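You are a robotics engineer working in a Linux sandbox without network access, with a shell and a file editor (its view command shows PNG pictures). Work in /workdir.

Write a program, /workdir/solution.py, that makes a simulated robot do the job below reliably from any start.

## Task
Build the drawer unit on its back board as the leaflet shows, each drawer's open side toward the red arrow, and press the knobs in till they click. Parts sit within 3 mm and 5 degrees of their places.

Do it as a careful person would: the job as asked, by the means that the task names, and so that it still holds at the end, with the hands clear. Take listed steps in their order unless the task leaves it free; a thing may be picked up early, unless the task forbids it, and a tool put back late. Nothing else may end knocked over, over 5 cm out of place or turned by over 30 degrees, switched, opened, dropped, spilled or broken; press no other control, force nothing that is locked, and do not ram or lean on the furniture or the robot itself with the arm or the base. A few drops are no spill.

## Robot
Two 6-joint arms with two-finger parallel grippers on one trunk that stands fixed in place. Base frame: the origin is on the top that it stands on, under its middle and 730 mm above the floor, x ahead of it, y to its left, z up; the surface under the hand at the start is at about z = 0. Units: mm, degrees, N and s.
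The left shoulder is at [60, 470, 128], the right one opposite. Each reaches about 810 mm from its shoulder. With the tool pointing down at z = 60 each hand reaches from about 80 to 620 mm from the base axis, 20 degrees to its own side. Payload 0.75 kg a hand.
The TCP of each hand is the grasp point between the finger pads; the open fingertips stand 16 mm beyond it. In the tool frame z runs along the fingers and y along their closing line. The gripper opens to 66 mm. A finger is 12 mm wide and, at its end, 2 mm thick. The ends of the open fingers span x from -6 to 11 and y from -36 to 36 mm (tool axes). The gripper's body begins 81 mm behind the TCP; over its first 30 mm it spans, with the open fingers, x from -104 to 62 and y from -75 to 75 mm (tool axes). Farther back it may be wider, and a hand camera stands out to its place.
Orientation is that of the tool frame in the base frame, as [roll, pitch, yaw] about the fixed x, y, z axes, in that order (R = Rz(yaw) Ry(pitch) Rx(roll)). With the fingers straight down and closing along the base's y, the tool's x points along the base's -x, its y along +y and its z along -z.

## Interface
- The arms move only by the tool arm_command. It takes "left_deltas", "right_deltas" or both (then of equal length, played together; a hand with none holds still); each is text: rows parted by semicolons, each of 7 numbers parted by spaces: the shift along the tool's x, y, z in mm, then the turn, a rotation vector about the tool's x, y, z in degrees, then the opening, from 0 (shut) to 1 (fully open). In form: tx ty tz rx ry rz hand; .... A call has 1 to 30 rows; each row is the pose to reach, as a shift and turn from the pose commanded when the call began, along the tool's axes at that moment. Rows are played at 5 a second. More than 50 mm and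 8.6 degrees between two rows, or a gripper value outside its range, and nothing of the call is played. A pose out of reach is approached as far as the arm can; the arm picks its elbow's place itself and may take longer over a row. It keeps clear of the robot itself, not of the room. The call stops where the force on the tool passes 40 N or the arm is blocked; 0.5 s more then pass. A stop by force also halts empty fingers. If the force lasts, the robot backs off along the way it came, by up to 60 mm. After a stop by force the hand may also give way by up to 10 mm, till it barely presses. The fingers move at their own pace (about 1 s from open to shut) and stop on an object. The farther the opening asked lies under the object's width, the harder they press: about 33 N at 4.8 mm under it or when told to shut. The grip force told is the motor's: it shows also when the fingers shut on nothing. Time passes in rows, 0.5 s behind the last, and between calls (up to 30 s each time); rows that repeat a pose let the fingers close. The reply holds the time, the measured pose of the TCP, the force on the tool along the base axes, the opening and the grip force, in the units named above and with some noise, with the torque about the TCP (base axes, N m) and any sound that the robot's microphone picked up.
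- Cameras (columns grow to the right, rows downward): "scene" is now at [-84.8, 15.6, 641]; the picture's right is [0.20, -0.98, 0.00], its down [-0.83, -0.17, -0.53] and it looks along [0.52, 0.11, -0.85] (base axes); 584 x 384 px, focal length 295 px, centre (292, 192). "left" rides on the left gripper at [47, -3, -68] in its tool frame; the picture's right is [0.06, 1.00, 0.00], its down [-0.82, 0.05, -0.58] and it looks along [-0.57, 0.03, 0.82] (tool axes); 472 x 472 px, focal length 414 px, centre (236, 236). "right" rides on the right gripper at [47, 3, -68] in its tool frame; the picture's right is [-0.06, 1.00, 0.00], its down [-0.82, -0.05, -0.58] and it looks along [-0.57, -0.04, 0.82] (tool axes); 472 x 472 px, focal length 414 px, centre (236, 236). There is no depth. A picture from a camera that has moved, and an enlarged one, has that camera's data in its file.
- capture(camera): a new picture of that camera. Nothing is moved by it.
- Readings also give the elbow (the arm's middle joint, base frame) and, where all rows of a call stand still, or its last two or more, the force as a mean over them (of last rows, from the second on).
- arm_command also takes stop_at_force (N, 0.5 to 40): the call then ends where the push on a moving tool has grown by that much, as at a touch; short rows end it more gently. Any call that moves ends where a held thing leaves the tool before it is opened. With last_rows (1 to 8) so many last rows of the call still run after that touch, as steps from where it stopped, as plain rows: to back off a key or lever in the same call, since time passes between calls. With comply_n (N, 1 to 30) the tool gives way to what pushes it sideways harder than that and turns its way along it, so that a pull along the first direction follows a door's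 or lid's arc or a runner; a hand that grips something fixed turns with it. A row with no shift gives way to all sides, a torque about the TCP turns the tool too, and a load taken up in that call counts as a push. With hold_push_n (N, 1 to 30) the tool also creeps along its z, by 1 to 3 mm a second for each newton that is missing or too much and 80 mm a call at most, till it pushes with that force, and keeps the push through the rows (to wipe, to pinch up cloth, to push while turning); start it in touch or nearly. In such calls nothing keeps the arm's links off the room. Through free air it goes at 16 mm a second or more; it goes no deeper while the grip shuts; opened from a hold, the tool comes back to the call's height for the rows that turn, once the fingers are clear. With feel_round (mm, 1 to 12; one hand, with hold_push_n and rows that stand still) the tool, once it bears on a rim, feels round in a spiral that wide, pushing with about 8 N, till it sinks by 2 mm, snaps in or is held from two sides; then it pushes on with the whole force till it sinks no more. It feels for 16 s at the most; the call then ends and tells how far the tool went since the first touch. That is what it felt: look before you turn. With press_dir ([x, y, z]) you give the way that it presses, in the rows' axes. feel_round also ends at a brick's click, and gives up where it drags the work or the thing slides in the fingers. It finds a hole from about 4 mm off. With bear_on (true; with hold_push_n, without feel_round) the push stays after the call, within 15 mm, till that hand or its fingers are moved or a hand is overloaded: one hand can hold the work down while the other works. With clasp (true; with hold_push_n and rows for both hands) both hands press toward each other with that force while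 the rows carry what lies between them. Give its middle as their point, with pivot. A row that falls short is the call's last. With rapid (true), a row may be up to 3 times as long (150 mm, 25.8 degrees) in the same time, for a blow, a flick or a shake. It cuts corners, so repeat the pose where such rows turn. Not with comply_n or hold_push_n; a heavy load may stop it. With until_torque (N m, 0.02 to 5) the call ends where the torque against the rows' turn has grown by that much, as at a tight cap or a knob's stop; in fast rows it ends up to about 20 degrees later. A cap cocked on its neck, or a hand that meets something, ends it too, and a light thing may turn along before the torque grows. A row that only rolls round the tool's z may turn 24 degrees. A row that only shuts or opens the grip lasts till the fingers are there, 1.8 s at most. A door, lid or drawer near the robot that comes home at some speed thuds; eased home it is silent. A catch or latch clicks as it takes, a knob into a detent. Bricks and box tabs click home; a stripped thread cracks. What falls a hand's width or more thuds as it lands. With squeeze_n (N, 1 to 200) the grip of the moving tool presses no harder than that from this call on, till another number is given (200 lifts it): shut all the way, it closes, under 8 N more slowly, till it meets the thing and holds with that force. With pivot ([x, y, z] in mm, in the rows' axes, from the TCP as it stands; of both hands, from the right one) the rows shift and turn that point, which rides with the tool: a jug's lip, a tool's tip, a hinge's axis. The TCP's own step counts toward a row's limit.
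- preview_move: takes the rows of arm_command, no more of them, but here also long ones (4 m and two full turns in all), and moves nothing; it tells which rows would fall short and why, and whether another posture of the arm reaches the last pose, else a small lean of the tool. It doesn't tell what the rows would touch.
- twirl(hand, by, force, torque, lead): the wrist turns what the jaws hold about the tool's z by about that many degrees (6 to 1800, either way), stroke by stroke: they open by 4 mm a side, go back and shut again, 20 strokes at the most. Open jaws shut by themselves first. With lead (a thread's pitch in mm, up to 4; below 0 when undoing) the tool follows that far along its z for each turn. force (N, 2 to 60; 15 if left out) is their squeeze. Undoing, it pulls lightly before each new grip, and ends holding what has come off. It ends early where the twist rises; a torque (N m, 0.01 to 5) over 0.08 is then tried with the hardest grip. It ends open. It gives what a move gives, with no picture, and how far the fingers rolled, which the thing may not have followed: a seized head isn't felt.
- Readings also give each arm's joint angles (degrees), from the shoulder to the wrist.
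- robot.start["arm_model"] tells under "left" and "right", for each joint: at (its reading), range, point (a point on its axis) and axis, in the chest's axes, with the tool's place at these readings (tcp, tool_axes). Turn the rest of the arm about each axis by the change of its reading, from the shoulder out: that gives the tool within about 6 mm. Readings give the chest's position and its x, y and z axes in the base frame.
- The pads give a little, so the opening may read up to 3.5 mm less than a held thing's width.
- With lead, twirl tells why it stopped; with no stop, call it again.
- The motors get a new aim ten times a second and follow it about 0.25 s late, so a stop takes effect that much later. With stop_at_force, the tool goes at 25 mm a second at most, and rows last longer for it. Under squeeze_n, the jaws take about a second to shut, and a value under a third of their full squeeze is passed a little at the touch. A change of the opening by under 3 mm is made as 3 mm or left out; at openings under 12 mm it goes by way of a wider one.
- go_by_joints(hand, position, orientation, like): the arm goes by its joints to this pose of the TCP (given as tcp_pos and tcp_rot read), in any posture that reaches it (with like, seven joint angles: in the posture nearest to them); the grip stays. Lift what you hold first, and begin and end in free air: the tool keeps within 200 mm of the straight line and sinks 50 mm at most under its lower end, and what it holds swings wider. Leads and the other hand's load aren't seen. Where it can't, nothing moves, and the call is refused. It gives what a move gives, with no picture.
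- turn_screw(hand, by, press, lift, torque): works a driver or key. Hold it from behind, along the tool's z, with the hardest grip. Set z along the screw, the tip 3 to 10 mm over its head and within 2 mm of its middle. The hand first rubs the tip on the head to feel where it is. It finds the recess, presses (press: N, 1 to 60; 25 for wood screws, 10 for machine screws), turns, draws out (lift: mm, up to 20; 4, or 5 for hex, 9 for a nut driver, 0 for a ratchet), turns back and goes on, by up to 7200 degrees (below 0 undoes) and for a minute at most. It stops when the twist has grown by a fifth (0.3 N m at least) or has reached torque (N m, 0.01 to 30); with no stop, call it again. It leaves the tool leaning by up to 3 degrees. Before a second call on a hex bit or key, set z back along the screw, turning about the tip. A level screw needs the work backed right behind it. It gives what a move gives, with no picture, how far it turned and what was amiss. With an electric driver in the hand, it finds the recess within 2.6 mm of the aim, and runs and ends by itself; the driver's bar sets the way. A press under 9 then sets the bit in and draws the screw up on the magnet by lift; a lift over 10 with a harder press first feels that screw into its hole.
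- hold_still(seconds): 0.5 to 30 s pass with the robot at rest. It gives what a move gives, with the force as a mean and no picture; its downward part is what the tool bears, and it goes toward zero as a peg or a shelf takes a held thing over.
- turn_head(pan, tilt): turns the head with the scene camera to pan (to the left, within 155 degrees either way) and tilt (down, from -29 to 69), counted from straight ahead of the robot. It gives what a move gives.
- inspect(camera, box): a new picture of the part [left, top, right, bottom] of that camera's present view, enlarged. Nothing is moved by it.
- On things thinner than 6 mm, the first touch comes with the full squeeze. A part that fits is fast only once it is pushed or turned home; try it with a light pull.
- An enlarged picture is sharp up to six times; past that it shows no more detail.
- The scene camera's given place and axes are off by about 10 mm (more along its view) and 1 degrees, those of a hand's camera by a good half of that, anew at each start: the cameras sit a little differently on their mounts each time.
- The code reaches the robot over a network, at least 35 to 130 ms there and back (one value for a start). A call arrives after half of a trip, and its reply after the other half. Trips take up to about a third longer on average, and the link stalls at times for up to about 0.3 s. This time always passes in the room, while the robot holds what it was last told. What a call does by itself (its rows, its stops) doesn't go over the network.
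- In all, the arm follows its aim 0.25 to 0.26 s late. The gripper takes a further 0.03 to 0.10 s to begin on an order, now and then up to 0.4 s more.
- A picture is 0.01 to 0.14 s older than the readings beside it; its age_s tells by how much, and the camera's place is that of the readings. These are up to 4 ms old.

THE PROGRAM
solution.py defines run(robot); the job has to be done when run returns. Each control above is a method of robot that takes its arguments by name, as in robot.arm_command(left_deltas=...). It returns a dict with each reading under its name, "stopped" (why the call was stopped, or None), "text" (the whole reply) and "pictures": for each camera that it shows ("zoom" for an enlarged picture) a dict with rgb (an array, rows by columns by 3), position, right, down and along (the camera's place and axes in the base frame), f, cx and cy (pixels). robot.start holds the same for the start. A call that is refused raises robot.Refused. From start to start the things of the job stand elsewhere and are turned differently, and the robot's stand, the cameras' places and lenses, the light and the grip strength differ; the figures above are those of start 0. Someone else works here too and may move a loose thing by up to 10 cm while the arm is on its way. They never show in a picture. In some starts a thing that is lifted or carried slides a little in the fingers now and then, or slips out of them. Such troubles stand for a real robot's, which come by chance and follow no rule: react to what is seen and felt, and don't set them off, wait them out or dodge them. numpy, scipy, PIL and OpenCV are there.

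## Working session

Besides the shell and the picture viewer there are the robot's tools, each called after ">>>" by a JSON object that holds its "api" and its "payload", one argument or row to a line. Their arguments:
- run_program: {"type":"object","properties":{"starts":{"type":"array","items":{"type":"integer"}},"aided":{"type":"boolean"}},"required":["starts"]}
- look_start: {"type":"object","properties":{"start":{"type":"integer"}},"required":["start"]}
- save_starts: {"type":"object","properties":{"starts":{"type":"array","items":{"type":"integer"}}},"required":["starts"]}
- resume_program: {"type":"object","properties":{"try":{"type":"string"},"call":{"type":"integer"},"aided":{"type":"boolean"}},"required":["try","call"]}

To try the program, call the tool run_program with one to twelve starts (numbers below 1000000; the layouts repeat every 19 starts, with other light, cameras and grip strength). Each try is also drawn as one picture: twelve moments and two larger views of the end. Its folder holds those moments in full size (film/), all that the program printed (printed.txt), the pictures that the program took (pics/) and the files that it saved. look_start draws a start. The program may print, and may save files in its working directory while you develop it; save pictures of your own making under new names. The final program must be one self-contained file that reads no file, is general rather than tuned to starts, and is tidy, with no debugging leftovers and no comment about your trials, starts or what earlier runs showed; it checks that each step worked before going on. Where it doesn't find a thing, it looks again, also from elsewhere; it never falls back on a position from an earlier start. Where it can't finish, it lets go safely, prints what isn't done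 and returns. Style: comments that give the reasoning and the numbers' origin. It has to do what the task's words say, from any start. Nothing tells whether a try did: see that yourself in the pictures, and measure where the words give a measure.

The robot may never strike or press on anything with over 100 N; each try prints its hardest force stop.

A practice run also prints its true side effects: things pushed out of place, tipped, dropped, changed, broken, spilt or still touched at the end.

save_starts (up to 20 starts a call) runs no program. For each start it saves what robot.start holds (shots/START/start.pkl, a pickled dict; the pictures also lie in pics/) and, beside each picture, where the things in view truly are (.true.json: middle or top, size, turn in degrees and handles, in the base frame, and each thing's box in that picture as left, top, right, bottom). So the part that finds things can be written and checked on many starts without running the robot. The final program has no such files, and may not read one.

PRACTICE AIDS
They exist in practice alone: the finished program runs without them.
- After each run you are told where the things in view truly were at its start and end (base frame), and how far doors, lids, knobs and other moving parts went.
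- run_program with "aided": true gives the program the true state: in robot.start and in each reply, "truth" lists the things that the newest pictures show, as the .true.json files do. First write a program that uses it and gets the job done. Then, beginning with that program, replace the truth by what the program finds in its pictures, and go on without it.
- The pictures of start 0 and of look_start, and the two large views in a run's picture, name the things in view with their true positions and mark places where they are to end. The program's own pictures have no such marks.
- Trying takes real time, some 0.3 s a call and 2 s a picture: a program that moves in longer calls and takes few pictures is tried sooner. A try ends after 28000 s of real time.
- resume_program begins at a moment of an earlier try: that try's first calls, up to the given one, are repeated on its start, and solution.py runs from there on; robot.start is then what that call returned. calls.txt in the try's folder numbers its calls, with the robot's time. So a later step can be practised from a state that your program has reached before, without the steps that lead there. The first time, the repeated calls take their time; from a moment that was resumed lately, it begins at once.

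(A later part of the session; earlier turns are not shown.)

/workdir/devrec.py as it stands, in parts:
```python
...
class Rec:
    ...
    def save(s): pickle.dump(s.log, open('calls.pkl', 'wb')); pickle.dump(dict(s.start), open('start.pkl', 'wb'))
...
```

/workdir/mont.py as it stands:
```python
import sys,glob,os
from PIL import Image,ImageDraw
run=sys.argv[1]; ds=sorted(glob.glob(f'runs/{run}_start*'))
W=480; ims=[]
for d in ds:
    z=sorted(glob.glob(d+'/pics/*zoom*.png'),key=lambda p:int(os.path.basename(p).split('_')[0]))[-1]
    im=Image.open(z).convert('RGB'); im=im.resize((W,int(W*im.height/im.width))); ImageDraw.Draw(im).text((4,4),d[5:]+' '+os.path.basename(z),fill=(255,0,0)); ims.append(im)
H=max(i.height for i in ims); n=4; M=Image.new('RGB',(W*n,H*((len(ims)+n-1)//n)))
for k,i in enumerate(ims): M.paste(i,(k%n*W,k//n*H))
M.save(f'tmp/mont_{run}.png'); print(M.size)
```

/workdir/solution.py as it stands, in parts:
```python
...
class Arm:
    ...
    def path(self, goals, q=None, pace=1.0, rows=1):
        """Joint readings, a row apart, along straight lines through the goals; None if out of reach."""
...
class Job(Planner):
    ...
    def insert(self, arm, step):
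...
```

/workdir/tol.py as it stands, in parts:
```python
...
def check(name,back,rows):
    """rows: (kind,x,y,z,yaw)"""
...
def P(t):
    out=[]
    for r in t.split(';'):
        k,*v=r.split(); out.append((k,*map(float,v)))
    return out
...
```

```bash
cd /workdir && md5sum solution.py && timeout 60 python3 mont.py 035; ls -la tmp/mont_035.png; ls -d runs/035*
```

```text
e7b5a7a133e62036896129e61e7a47d4  solution.py
(1920, 945)
-rw-r--r-- 1 agent agent 1974323 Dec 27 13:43 tmp/mont_035.png
runs/035_start134
runs/035_start136
runs/035_start137
runs/035_start138
runs/035_start139
runs/035_start140
runs/035_start141
runs/035_start144
runs/035_start146
runs/035_start150
```

View /workdir/tmp/mont_035.png

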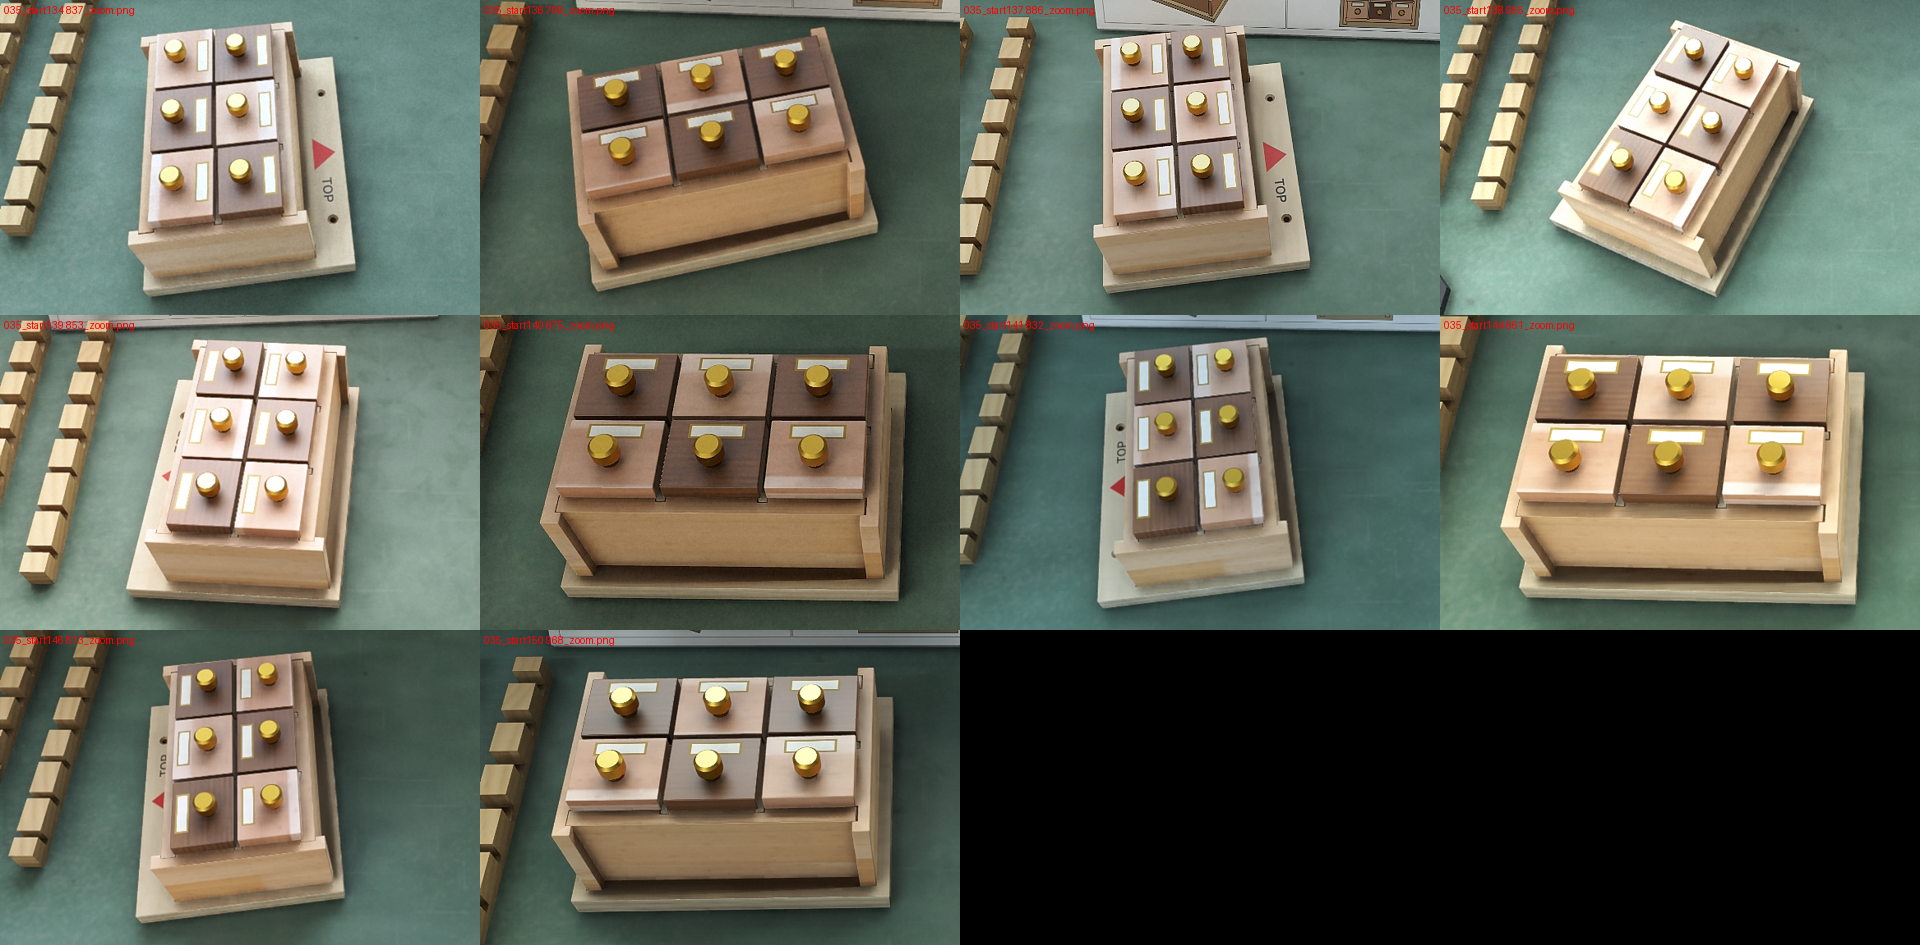

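```bash
cd /workdir && cat tol.py; ls runs/035_start146; echo; cat runs/035_start146/printed.txt | head -40; for d in runs/035_start*; do echo "== $d"; cat $d/printed.txt | head -12; done; grep -rl "back board" runs/035_start146 2>/dev/null | head
```

```text
import numpy as np
def check(name,back,rows):
    """rows: (kind,x,y,z,yaw)"""
    bx,by,a=back; c,s=np.cos(np.radians(a)),np.sin(np.radians(a)); worst=(0,''); wa=0; bad=[]
    places={'S':[(x,0,51.5) for x in(99,-99)],'C':[(0,y,51.5) for y in(57,-57)],'L':[(0,0,55.5)],'H':[(x,0,55.5) for x in(32,-32)],
      'd':[(-64,27,62),(64,27,62),(0,-27,62)],'p':[(0,27,62),(-64,-27,62),(64,-27,62)],'K':[(x,y-5,111.5) for x in(-64,0,64) for y in(27,-27)]}
    for k,x,y,z,yaw in rows:
        p=np.array([c*(x-bx)+s*(y-by),-s*(x-bx)+c*(y-by)+12.5,z])
        d=min(np.linalg.norm(p-q) for q in places[k]); worst=max(worst,(round(d,1),k))
        if k!='K':
            m=360 if k in 'dp' else 90; wa=max(wa,abs((yaw-a+m/2)%m-m/2))
    print(name,'worst mm',worst,'worst deg',wa,len(rows))
def P(t):
    out=[]
    for r in t.split(';'):
        k,*v=r.split(); out.append((k,*map(float,v)))
    return out
if __name__=='__main__':
  check(78,(253,99,-86),P("H 238 130 56 4;H 243 66 56 4;L 241 98 56 -86;C 297 101 52 94;C 183 93 52 -86;S 234 197 52 -176;S 247 -1 52 4;p 218 32 62 -86;d 272 36 62 -86;p 209 159 62 -86;d 263 164 62 -86;p 267 100 62 -86;d 214 96 62 -86;K 258 163 112 0;K 209 96 112 0"))
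  check(79,(317,134,-75),P("H 296 162 56 15;H 314 100 56 15;C 360 146 52 105;C 250 116 52 -75;S 279 226 52 -165;S 331 35 52 15;p 296 62 62 -74;d 279 124 62 -75;p 332 138 62 -74;d 315 199 62 -75;p 263 185 62 -75;d 348 76 62 -75;K 310 198 112 0;K 343 75 112 0;K 258 184 112 0"))
  check(81,(243,139,-24),P("H 208 141 56 66;H 267 116 56 66;L 238 128 56 -24;C 261 181 52 156;C 215 76 52 -24;S 147 168 52 -114;S 329 88 52 66;p 249 154 62 -24;d 227 103 62 -24;p 168 129 62 -24;d 190 178 62 -24;p 285 77 62 -24;d 307 128 62 -24;K 305 123 112 0;K 283 73 112 0"))
  check(85,(273,121,-174),P("H 303 137 56 -84;H 240 130 56 -84;L 271 133 56 -174;C 278 76 52 6;C 265 190 52 -174;S 370 144 52 96;S 172 122 52 -83;p 274 107 62 -173;d 210 99 62 -174;p 205 153 62 -173;d 338 113 62 -173;p 332 168 62 -174;d 269 161 62 -173;K 210 104 112 0;K 205 158 112 0"))
  check(88,(266,237,150),P("H 300 232 56 -121;H 245 264 56 -120;L 272 248 56 150;C 243 199 52 -31;C 301 297 52 150;S 358 198 52 60;S 187 298 52 -120;p 230 303 62 150;d 285 271 62 149;p 341 238 62 149;d 313 192 62 149;p 259 225 62 150;d 203 257 62 149;K 316 196 112 0;K 344 243 112 0"))
  check(92,(282,45,-93),P("H 267 13 56 177;H 271 77 56 -3;L 269 45 56 87;C 326 42 52 87;C 212 48 52 -93;S 263 -54 52 -3;S 274 144 52 177;p 238 -17 62 -93;d 242 46 62 -93;p 296 43 62 -93;d 292 -21 62 -93;p 245 111 62 -93;d 299 107 62 -93;K 294 107 112 0;K 233 -17 112 0"))
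  check(93,(345,159,-90),P("H 333 192 56 0;H 333 128 56 0;L 333 160 56 -90;C 390 160 52 90;C 275 160 52 -90;S 333 259 52 180;S 332 60 52 0;p 305 96 62 -91;d 306 160 62 -91;p 306 224 62 -90;d 360 224 62 -90;p 359 160 62 -90;d 359 96 62 -90;K 355 224 112 0;K 354 96 112 0"))
  check(76,(246,141,-14),P("H 213 136 56 76;H 274 121 56 76;L 244 128 56 -14;C 257 184 52 166;C 229 73 52 -14;S 148 153 52 -104;S 339 104 52 76;p 175 117 62 -14;d 312 139 62 -14;p 299 86 62 -14;d 188 170 62 -14;p 250 155 62 -14;d 237 102 62 -14;K 174 113 112 0;K 236 97 112 0"))
  check(80,(292,98,-172),P("H 322 114 56 -83;H 259 106 56 -83;L 291 110 56 -172;C 298 54 52 8;C 283 167 52 -172;S 192 97 52 -82;S 388 123 52 98;p 224 128 62 -172;d 230 74 62 -172;p 350 145 62 -173;d 357 92 62 -172;p 294 83 62 -172;d 287 137 62 -172;K 356 97 112 0;K 286 142 112 0"))
  check(83,(314,130,-92),P("H 303 163 56 -2;H 301 100 56 -2;L 302 131 56 -92;C 359 129 52 88;C 244 133 52 -92;S 305 230 52 178;S 297 32 52 -2;p 329 130 62 -92;d 327 66 62 -92;p 272 68 62 -92;d 331 194 62 -92;p 276 196 62 -92;d 275 132 62 -92;K 326 194 112 0;K 322 66 112 0"))
  check(86,(258,90,-27),P("H 223 94 56 63;H 280 64 56 63;L 252 79 56 -27;C 278 130 52 153;C 226 28 52 -27;S 340 33 52 63;S 164 124 52 -117;p 296 26 62 -27;d 240 55 62 -27;p 182 85 62 -27;d 321 73 62 -27;p 263 103 62 -27;d 207 133 62 -27;K 318 69 112 0;K 294 22 112 0"))
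  check(90,(264,112,5),P("H 233 97 56 -85;H 296 102 56 -85;L 265 99 56 5;C 260 156 52 -175;C 269 42 52 5;S 364 107 52 95;S 166 91 52 -85;p 262 126 62 5;d 267 72 62 5;p 202 67 62 4;d 327 131 62 4;p 330 76 62 5;d 199 121 62 5;K 330 71 112 0;K 267 67 112 0"))
calls.txt
film
film.png
pics
printed.txt
solution.py

Trouble, with 11 of 19 parts in: a side board doesn't stay upright.
Trouble, with 12 of 19 parts in: a side board doesn't stay upright.
Trouble, with 13 of 19 parts in: a side board doesn't stay upright.
Trouble, with 14 of 19 parts in: a side board doesn't stay upright.
Trouble, with 15 of 19 parts in: a side board doesn't stay upright.
The drawer unit is built.
== runs/035_start134
Trouble, with 13 of 19 parts in: the right arm stopped: stopped in row 3 (right hand): the held thing left the tool; the commanded pose is now the measured one.
The drawer unit is built.
== runs/035_start136
The drawer unit is built.
== runs/035_start137
Trouble, with 16 of 19 parts in: the knob can't be brought to its place.
Trouble, with 16 of 19 parts in: the knob can't be brought to its place.
The drawer unit is built.
== runs/035_start138
The drawer unit is built.
== runs/035_start139
Trouble, with 16 of 19 parts in: a knob isn't where it was.
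The drawer unit is built.
== runs/035_start140
Trouble, with 7 of 19 parts in: a drawer isn't where it was.
The drawer unit is built.
== runs/035_start141
The drawer unit is built.
== runs/035_start144
The drawer unit is built.
== runs/035_start146
Trouble, with 11 of 19 parts in: a side board doesn't stay upright.
Trouble, with 12 of 19 parts in: a side board doesn't stay upright.
Trouble, with 13 of 19 parts in: a side board doesn't stay upright.
Trouble, with 14 of 19 parts in: a side board doesn't stay upright.
Trouble, with 15 of 19 parts in: a side board doesn't stay upright.
The drawer unit is built.
== runs/035_start150
Trouble, with 16 of 19 parts in: the right arm stopped: stopped in row 5 (right hand): the held thing left the tool; the commanded pose is now the measured one.
The drawer unit is built.
runs/035_start146/solution.py
```

```bash
cd /workdir && timeout 60 python3 -c "
from tol import *
check('146',(257,159,8),P('S 357 160 52 98; S 160 133 52 -82; C 251 203 52 -172; C 266 90 52 8; H 226 142 56 -82; H 290 151 56 -82; L 258 147 56 8'))
"; ls runs | tail -15; ls runs/035_start146/film | head -20
```

```text
146 worst mm (np.float64(1.2), 'H') worst deg 0 7
034_start126
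034_start128
034_start130
034_start131
034_start132
035_start134
035_start136
035_start137
035_start138
035_start139
035_start140
035_start141
035_start144
035_start146
035_start150
00_0s.png
01_39s.png
02_92s.png
03_149s.png
04_226s.png
05_364s.png
06_523s.png
07_826s.png
08_970s.png
09_1147s.png
10_1431s.png
11_1664s.png
```

View /workdir/runs/035_start146/film.png

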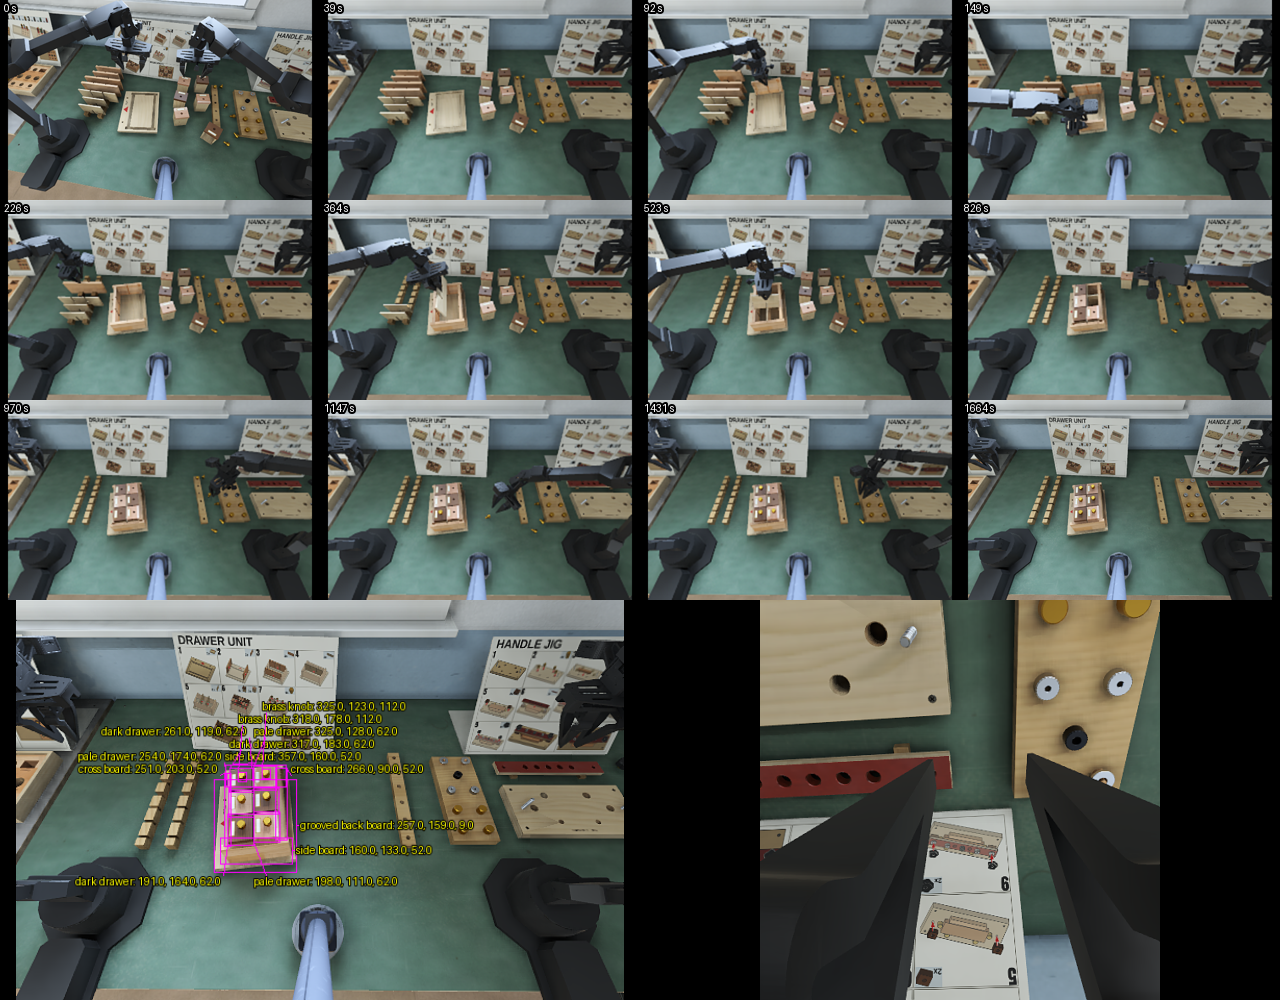

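```bash
cd /workdir && grep -n "doesn't stay upright" -B32 -A6 solution.py | head -120; cmp solution.py runs/035_start146/solution.py && echo same
```

```text
2553-        for _ in range(4):
2554-            holder = self.holder()
2555-            for arm in () if holder else self.arms:
2556-                self.park(arm)
2557-            leans = self.leans()
2558-            worst = abs(leans).argmax()
2559-            if abs(leans[worst]) < 2:
2560-                return
2561-            seat, out, ways = self.walls[worst].seat, -np.sign(leans[worst]), []
2562-            if holder:
2563-                half, tools = holder.held.shape.corners()[:, 1].max(), [turn(z=yaw) @ inv(holder.held.T) for yaw in (0, 180)]
2564-            else:
2565-                half, tools = 7.5, [grip.T for grip in grips((0, 0, 0), 0, 0, 0, TILTS)]        # a finger, 12 mm behind its end
2566-            for arm, tool, x in product([holder] if holder else self.arms, tools, (0, 35, -35)):
2567-                near, far = (seat @ shift(x, out * (6 + half + gap), 83 - 12) @ tool for gap in (0, 6 + 1.5 * abs(leans[worst])))
2568-                cost = self.effort(arm, [far, shift(z=40) @ far], arm.opening * bool(holder)) \
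2569-                    + 0.4 * (180 - lean(far)) + 0.1 * abs(x)
2570-                if cost < np.inf and arm.in_range(near) and self.room(arm, arm.reach(far), 0, arm.held) > 2:
2571-                    ways.append((cost, arm, near, far))
2572-            if not ways:
2573-                break
2574-            _, arm, near, far = cheapest(ways)
2575-            self.park(self.other(arm))
2576-            arm.aim_opening = 0
2577-            self.travel(arm, shift(z=40) @ far)
2578-            self.measure_unit(arm)
2579-            self.move(arm, far, pace=0.4)
2580-            # Once a cross board is in, there is something to push against.
2581-            force = -out * seat[:3, 1] * (1.0 if len(self.done) > 2 else 0.0)
2582-            self.press(arm, [(near, force, apply(near, PAD), rows) for rows in (7, 3)])
2583-            self.move(arm, far, shift(z=40) @ far, pace=0.4)
2584-            self.park(arm)
2585:        raise Trouble("a side board doesn't stay upright")
2586-
2587-    # ---- the whole
2588-    def free_hands(self):
2589-        """After a trouble: lifts what is held clear of the work, and opens a hand that holds nothing and draws it back."""
2590-        for arm in self.arms:
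2591-            if arm.held:
same
```

```bash
cd /workdir && python3 -c "
from PIL import Image, ImageDraw
import glob
ds=sorted(glob.glob('runs/035_start*'))
for k in range(0,10,4):
    sub=ds[k:k+4]
    M=Image.new('RGB',(1920,1120 if len(sub)>2 else 560))
    for i,d in enumerate(sub):
        im=Image.open(d+'/film.png').convert('RGB').crop((16,650,624,1000)).resize((960,553),Image.LANCZOS)
        ImageDraw.Draw(im).text((5,5),d,fill=(255,0,0))
        M.paste(im,((i%2)*960,(i//2)*560))
    M.save(f'tmp/ends_035_{k//4}.png')
"
```

```text
(no output)
```

View /workdir/tmp/ends_035_0.png

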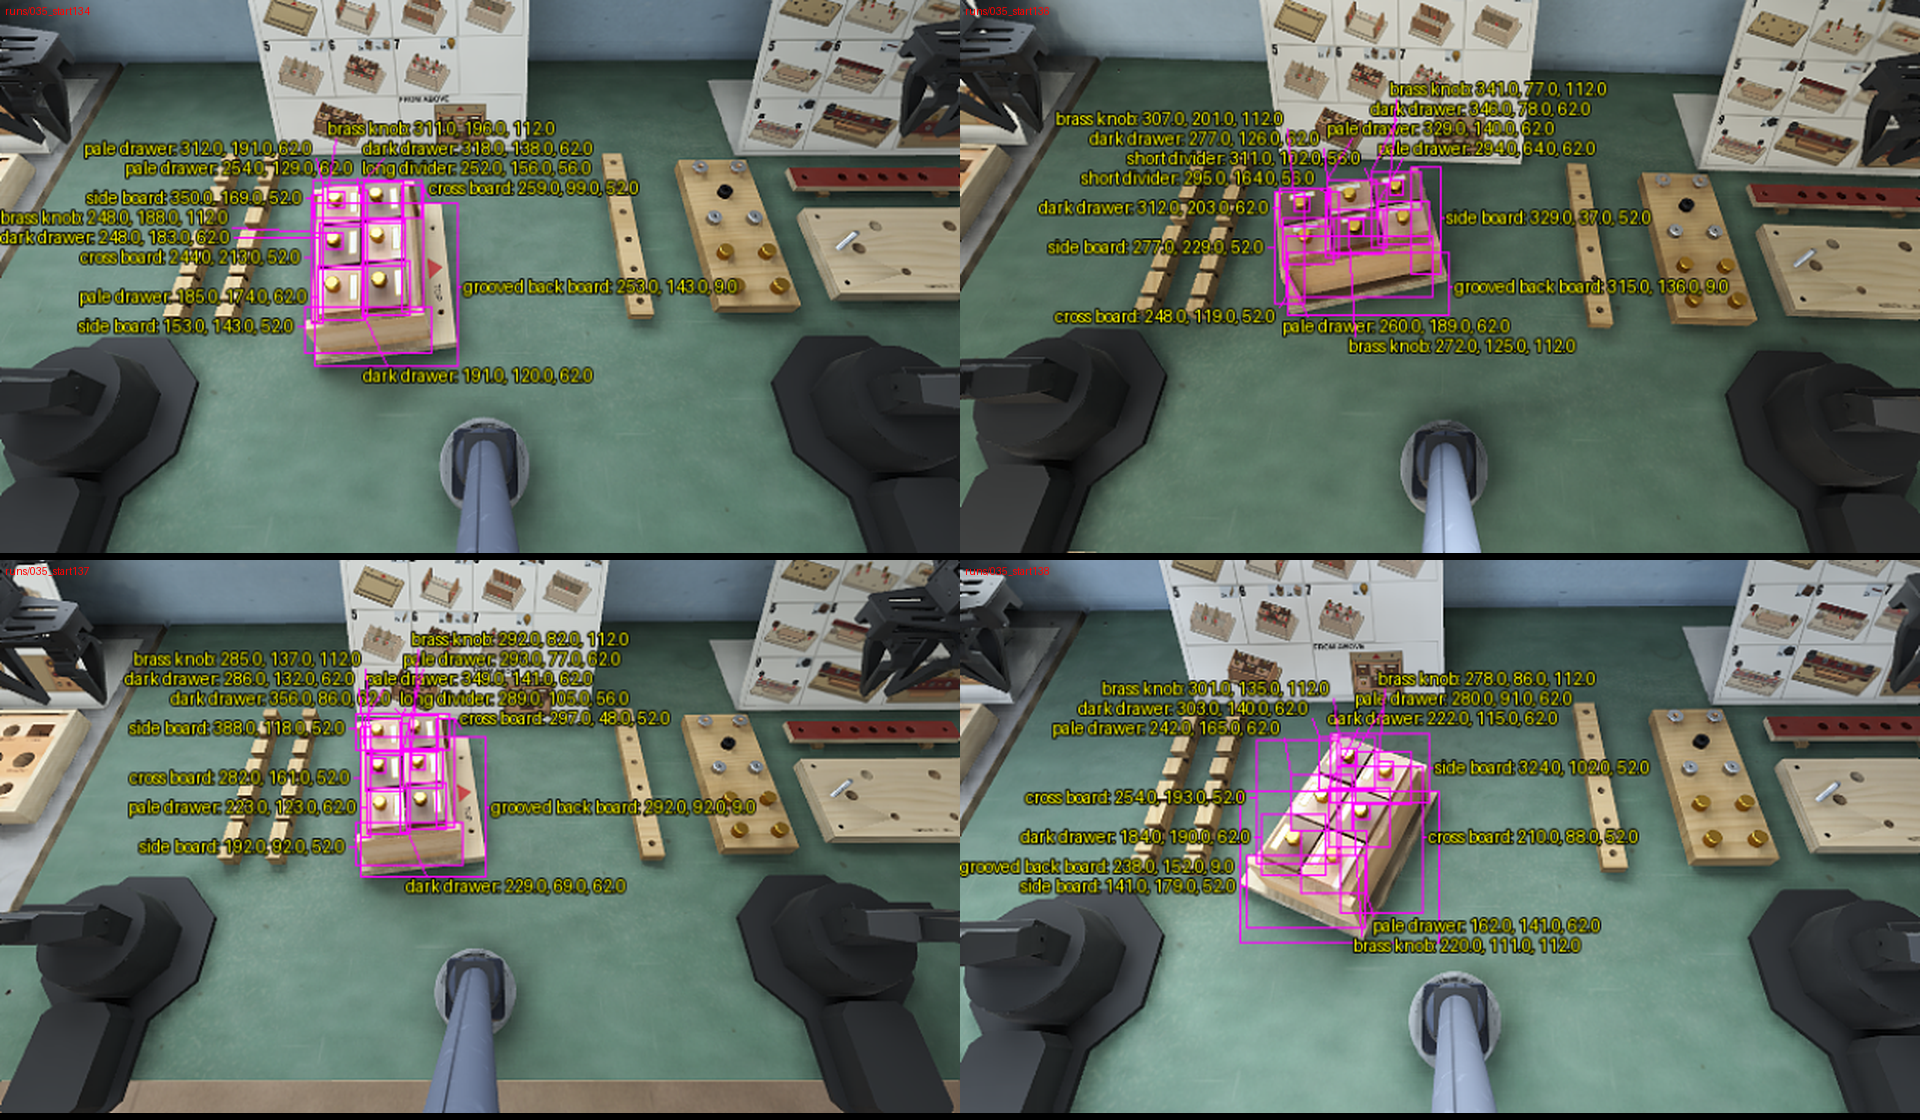

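View /workdir/tmp/ends_035_1.png

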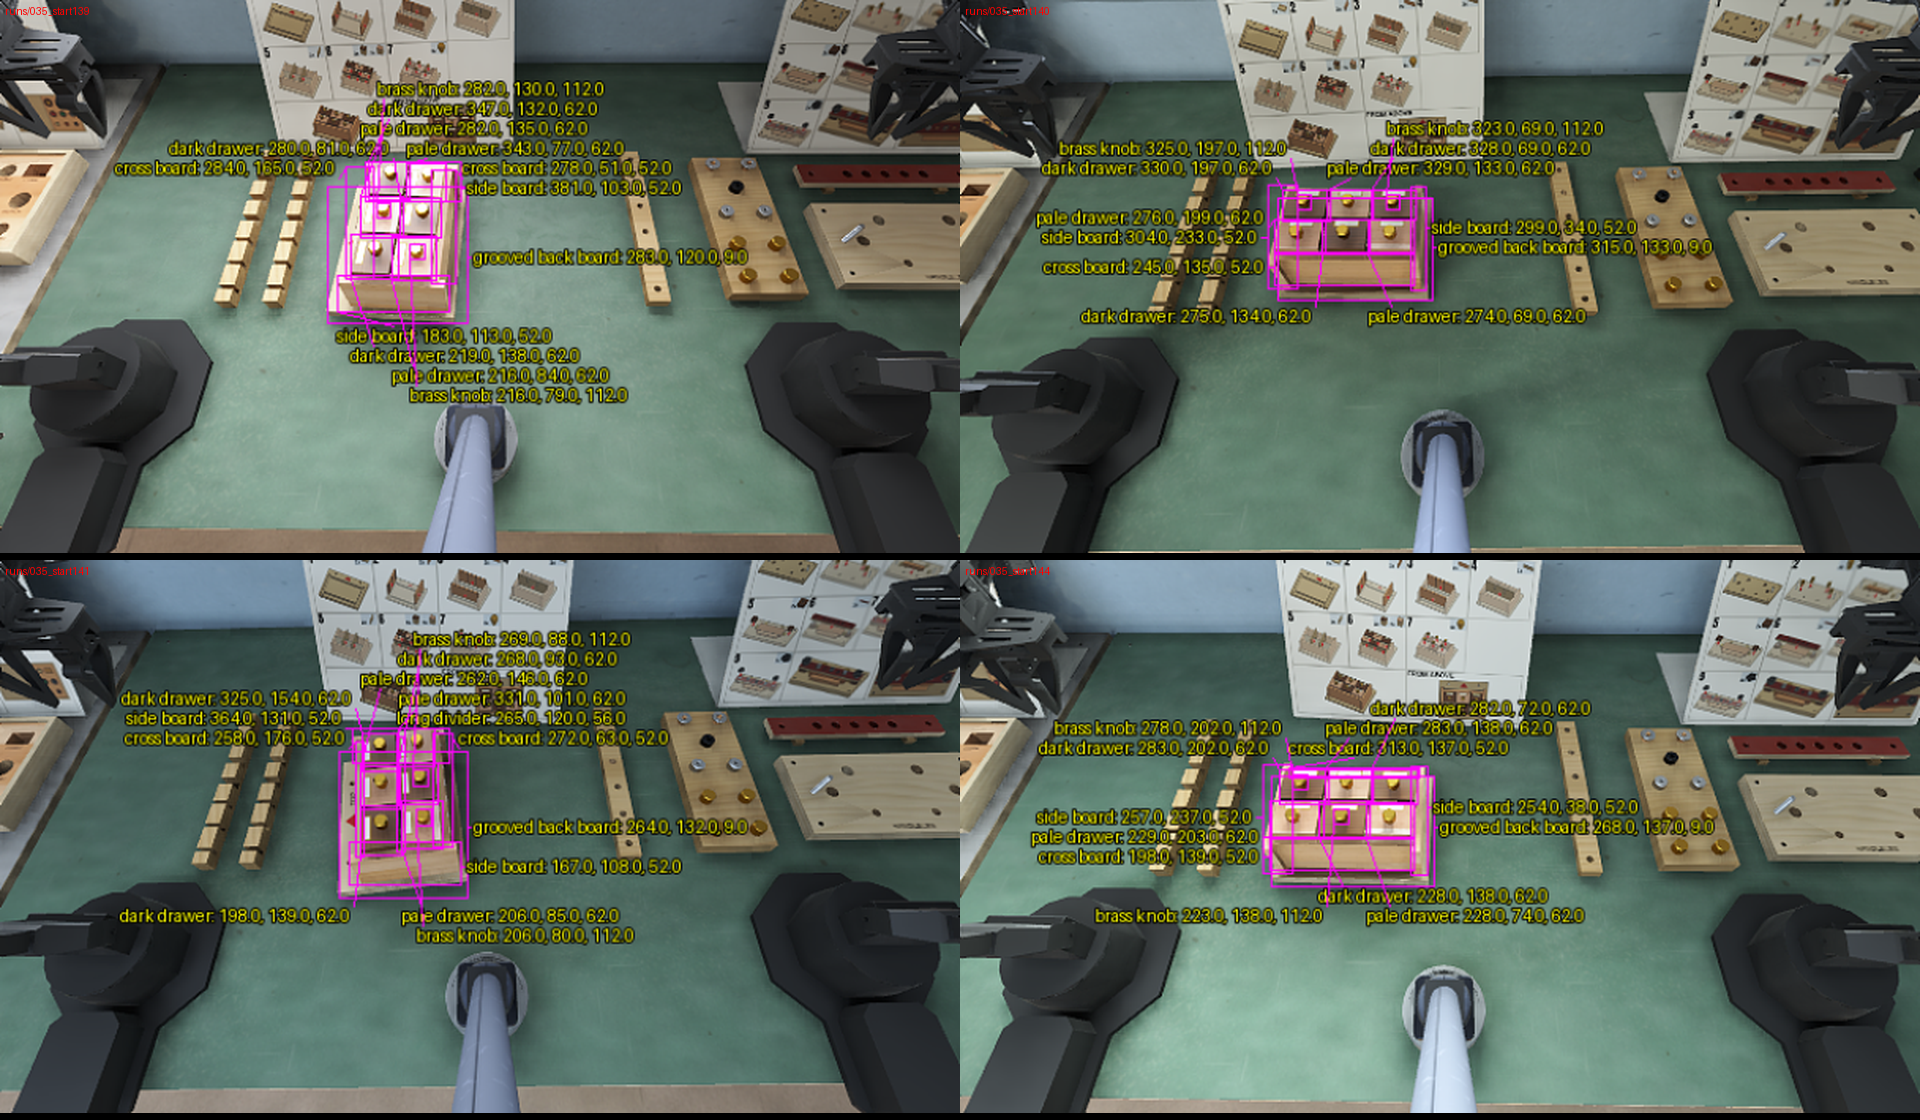

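View /workdir/tmp/ends_035_2.png

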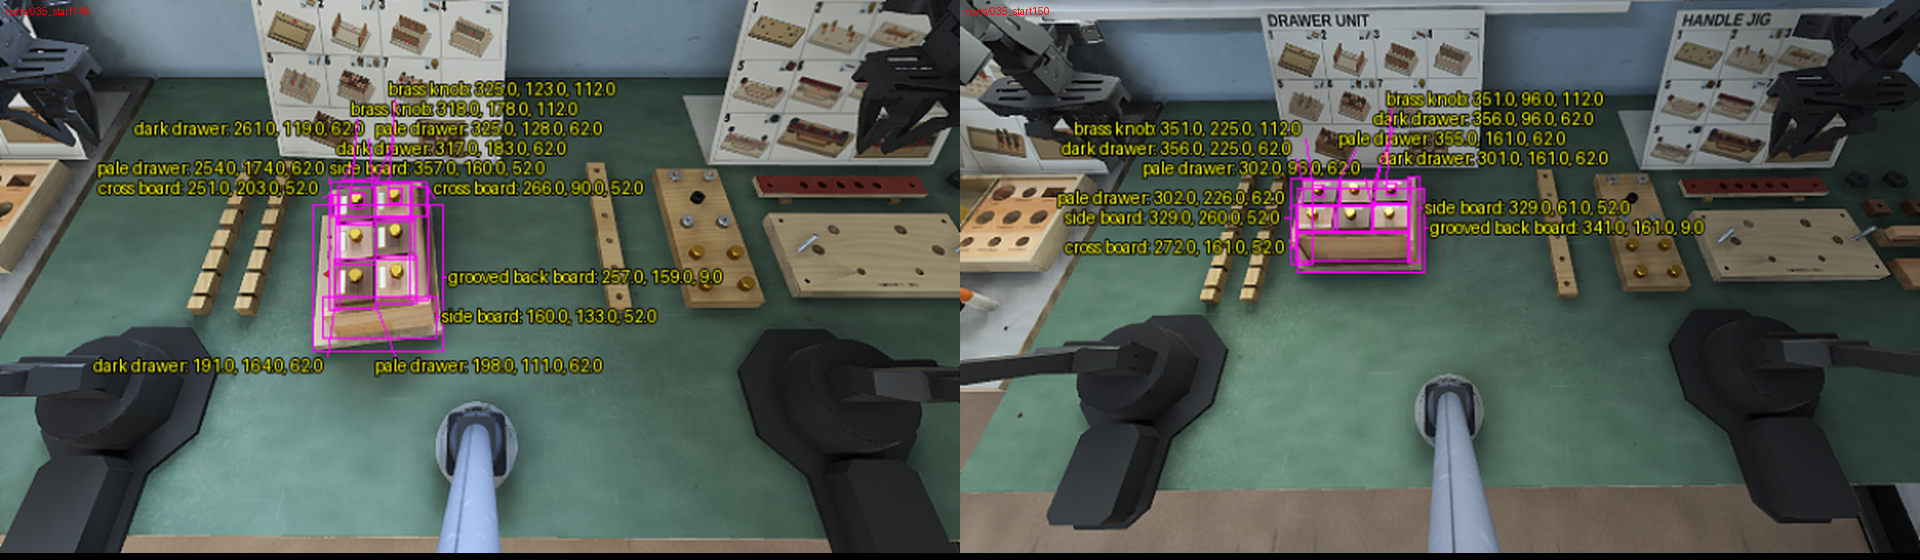

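```bash
cd /workdir && cat > tmp/tol35.py <<'E'
import sys; sys.path.insert(0,'.')
import numpy as np
from tol import check
Z=dict(S=52,C=52,L=56,H=56,d=62,p=62,K=112)
D={134:((253,143),"S 350 169;S 153 143;C 244 213;C 259 99;L 252 156;p 312 191;p 254 129;p 185 174;d 318 138;d 248 183;d 191 120;K 311 196;K 248 188"),
136:((315,136),"S 277 229;S 329 37;C 248 119;H 311 102;H 295 164;d 277 126;d 312 203;d 346 78;p 329 140;p 294 64;p 260 189;K 307 201;K 341 77;K 272 125"),
137:((292,92),"S 388 118;S 192 92;C 282 161;C 297 48;L 289 105;d 286 132;d 356 86;d 229 69;p 293 77;p 349 141;p 223 123;K 292 82;K 285 137"),
138:((238,152),"S 324 102;S 141 179;C 254 193;C 210 88;d 303 140;d 222 115;d 184 190;p 242 165;p 280 91;p 162 141;K 301 135;K 278 86;K 220 111"),
139:((283,120),"S 381 103;S 183 113;C 284 165;C 278 51;d 347 132;d 280 81;d 219 138;p 282 135;p 343 77;p 216 84;K 282 130;K 216 79"),
140:((315,133),"S 304 233;S 299 34;C 245 135;d 330 197;d 328 69;d 275 134;p 329 133;p 276 199;p 274 69;K 325 197;K 323 69"),
141:((264,132),"S 364 131;S 167 108;C 258 176;C 272 63;L 265 120;d 325 154;d 268 93;d 198 139;p 262 146;p 331 101;p 206 85;K 269 88;K 206 80"),
144:((268,137),"S 257 237;S 254 38;C 313 137;C 198 139;d 283 202;d 282 72;d 228 138;p 283 138;p 229 203;p 228 74;K 278 202;K 223 138"),
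146:((257,159),"S 357 160;S 160 133;C 251 203;C 266 90;d 261 119;d 317 183;d 191 164;p 325 128;p 254 174;p 198 111;K 325 123;K 318 178"),
150:((341,161),"S 329 260;S 329 61;C 272 161;d 356 225;d 356 96;d 301 161;p 355 161;p 302 96;p 302 226;K 351 96;K 351 225")}
for n,(b,t) in D.items():
    rows=[(r.split()[0],*map(float,r.split()[1:])) for r in t.split(';')]
    s0,s1=np.array(rows[0][1:]),np.array(rows[1][1:]); a=np.degrees(np.arctan2(*(s0-s1)[::-1]))
    y=np.array([-np.sin(np.radians(a)),np.cos(np.radians(a))])
    if ((s0+s1)/2-b)@y>0: a+=180
    check(n,(*b,a),[(k,x,yy,Z[k],a) for k,x,yy in rows])   # positions only: the labels carry no turn
E
python3 tmp/tol35.py; md5sum solution.py
```

```text
134 worst mm (np.float64(1.3), 'K') worst deg 0 13
136 worst mm (np.float64(1.6), 'p') worst deg 0 14
137 worst mm (np.float64(1.9), 'p') worst deg 0 13
138 worst mm (np.float64(1.8), 'p') worst deg 0 13
139 worst mm (np.float64(2.0), 'p') worst deg 0 12
140 worst mm (np.float64(1.5), 'p') worst deg 0 11
141 worst mm (np.float64(1.4), 'p') worst deg 0 13
144 worst mm (np.float64(1.5), 'p') worst deg 0 12
146 worst mm (np.float64(1.7), 'd') worst deg 0 12
150 worst mm (np.float64(1.2), 'S') worst deg 0 11
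e7b5a7a133e62036896129e61e7a47d4  solution.py
```

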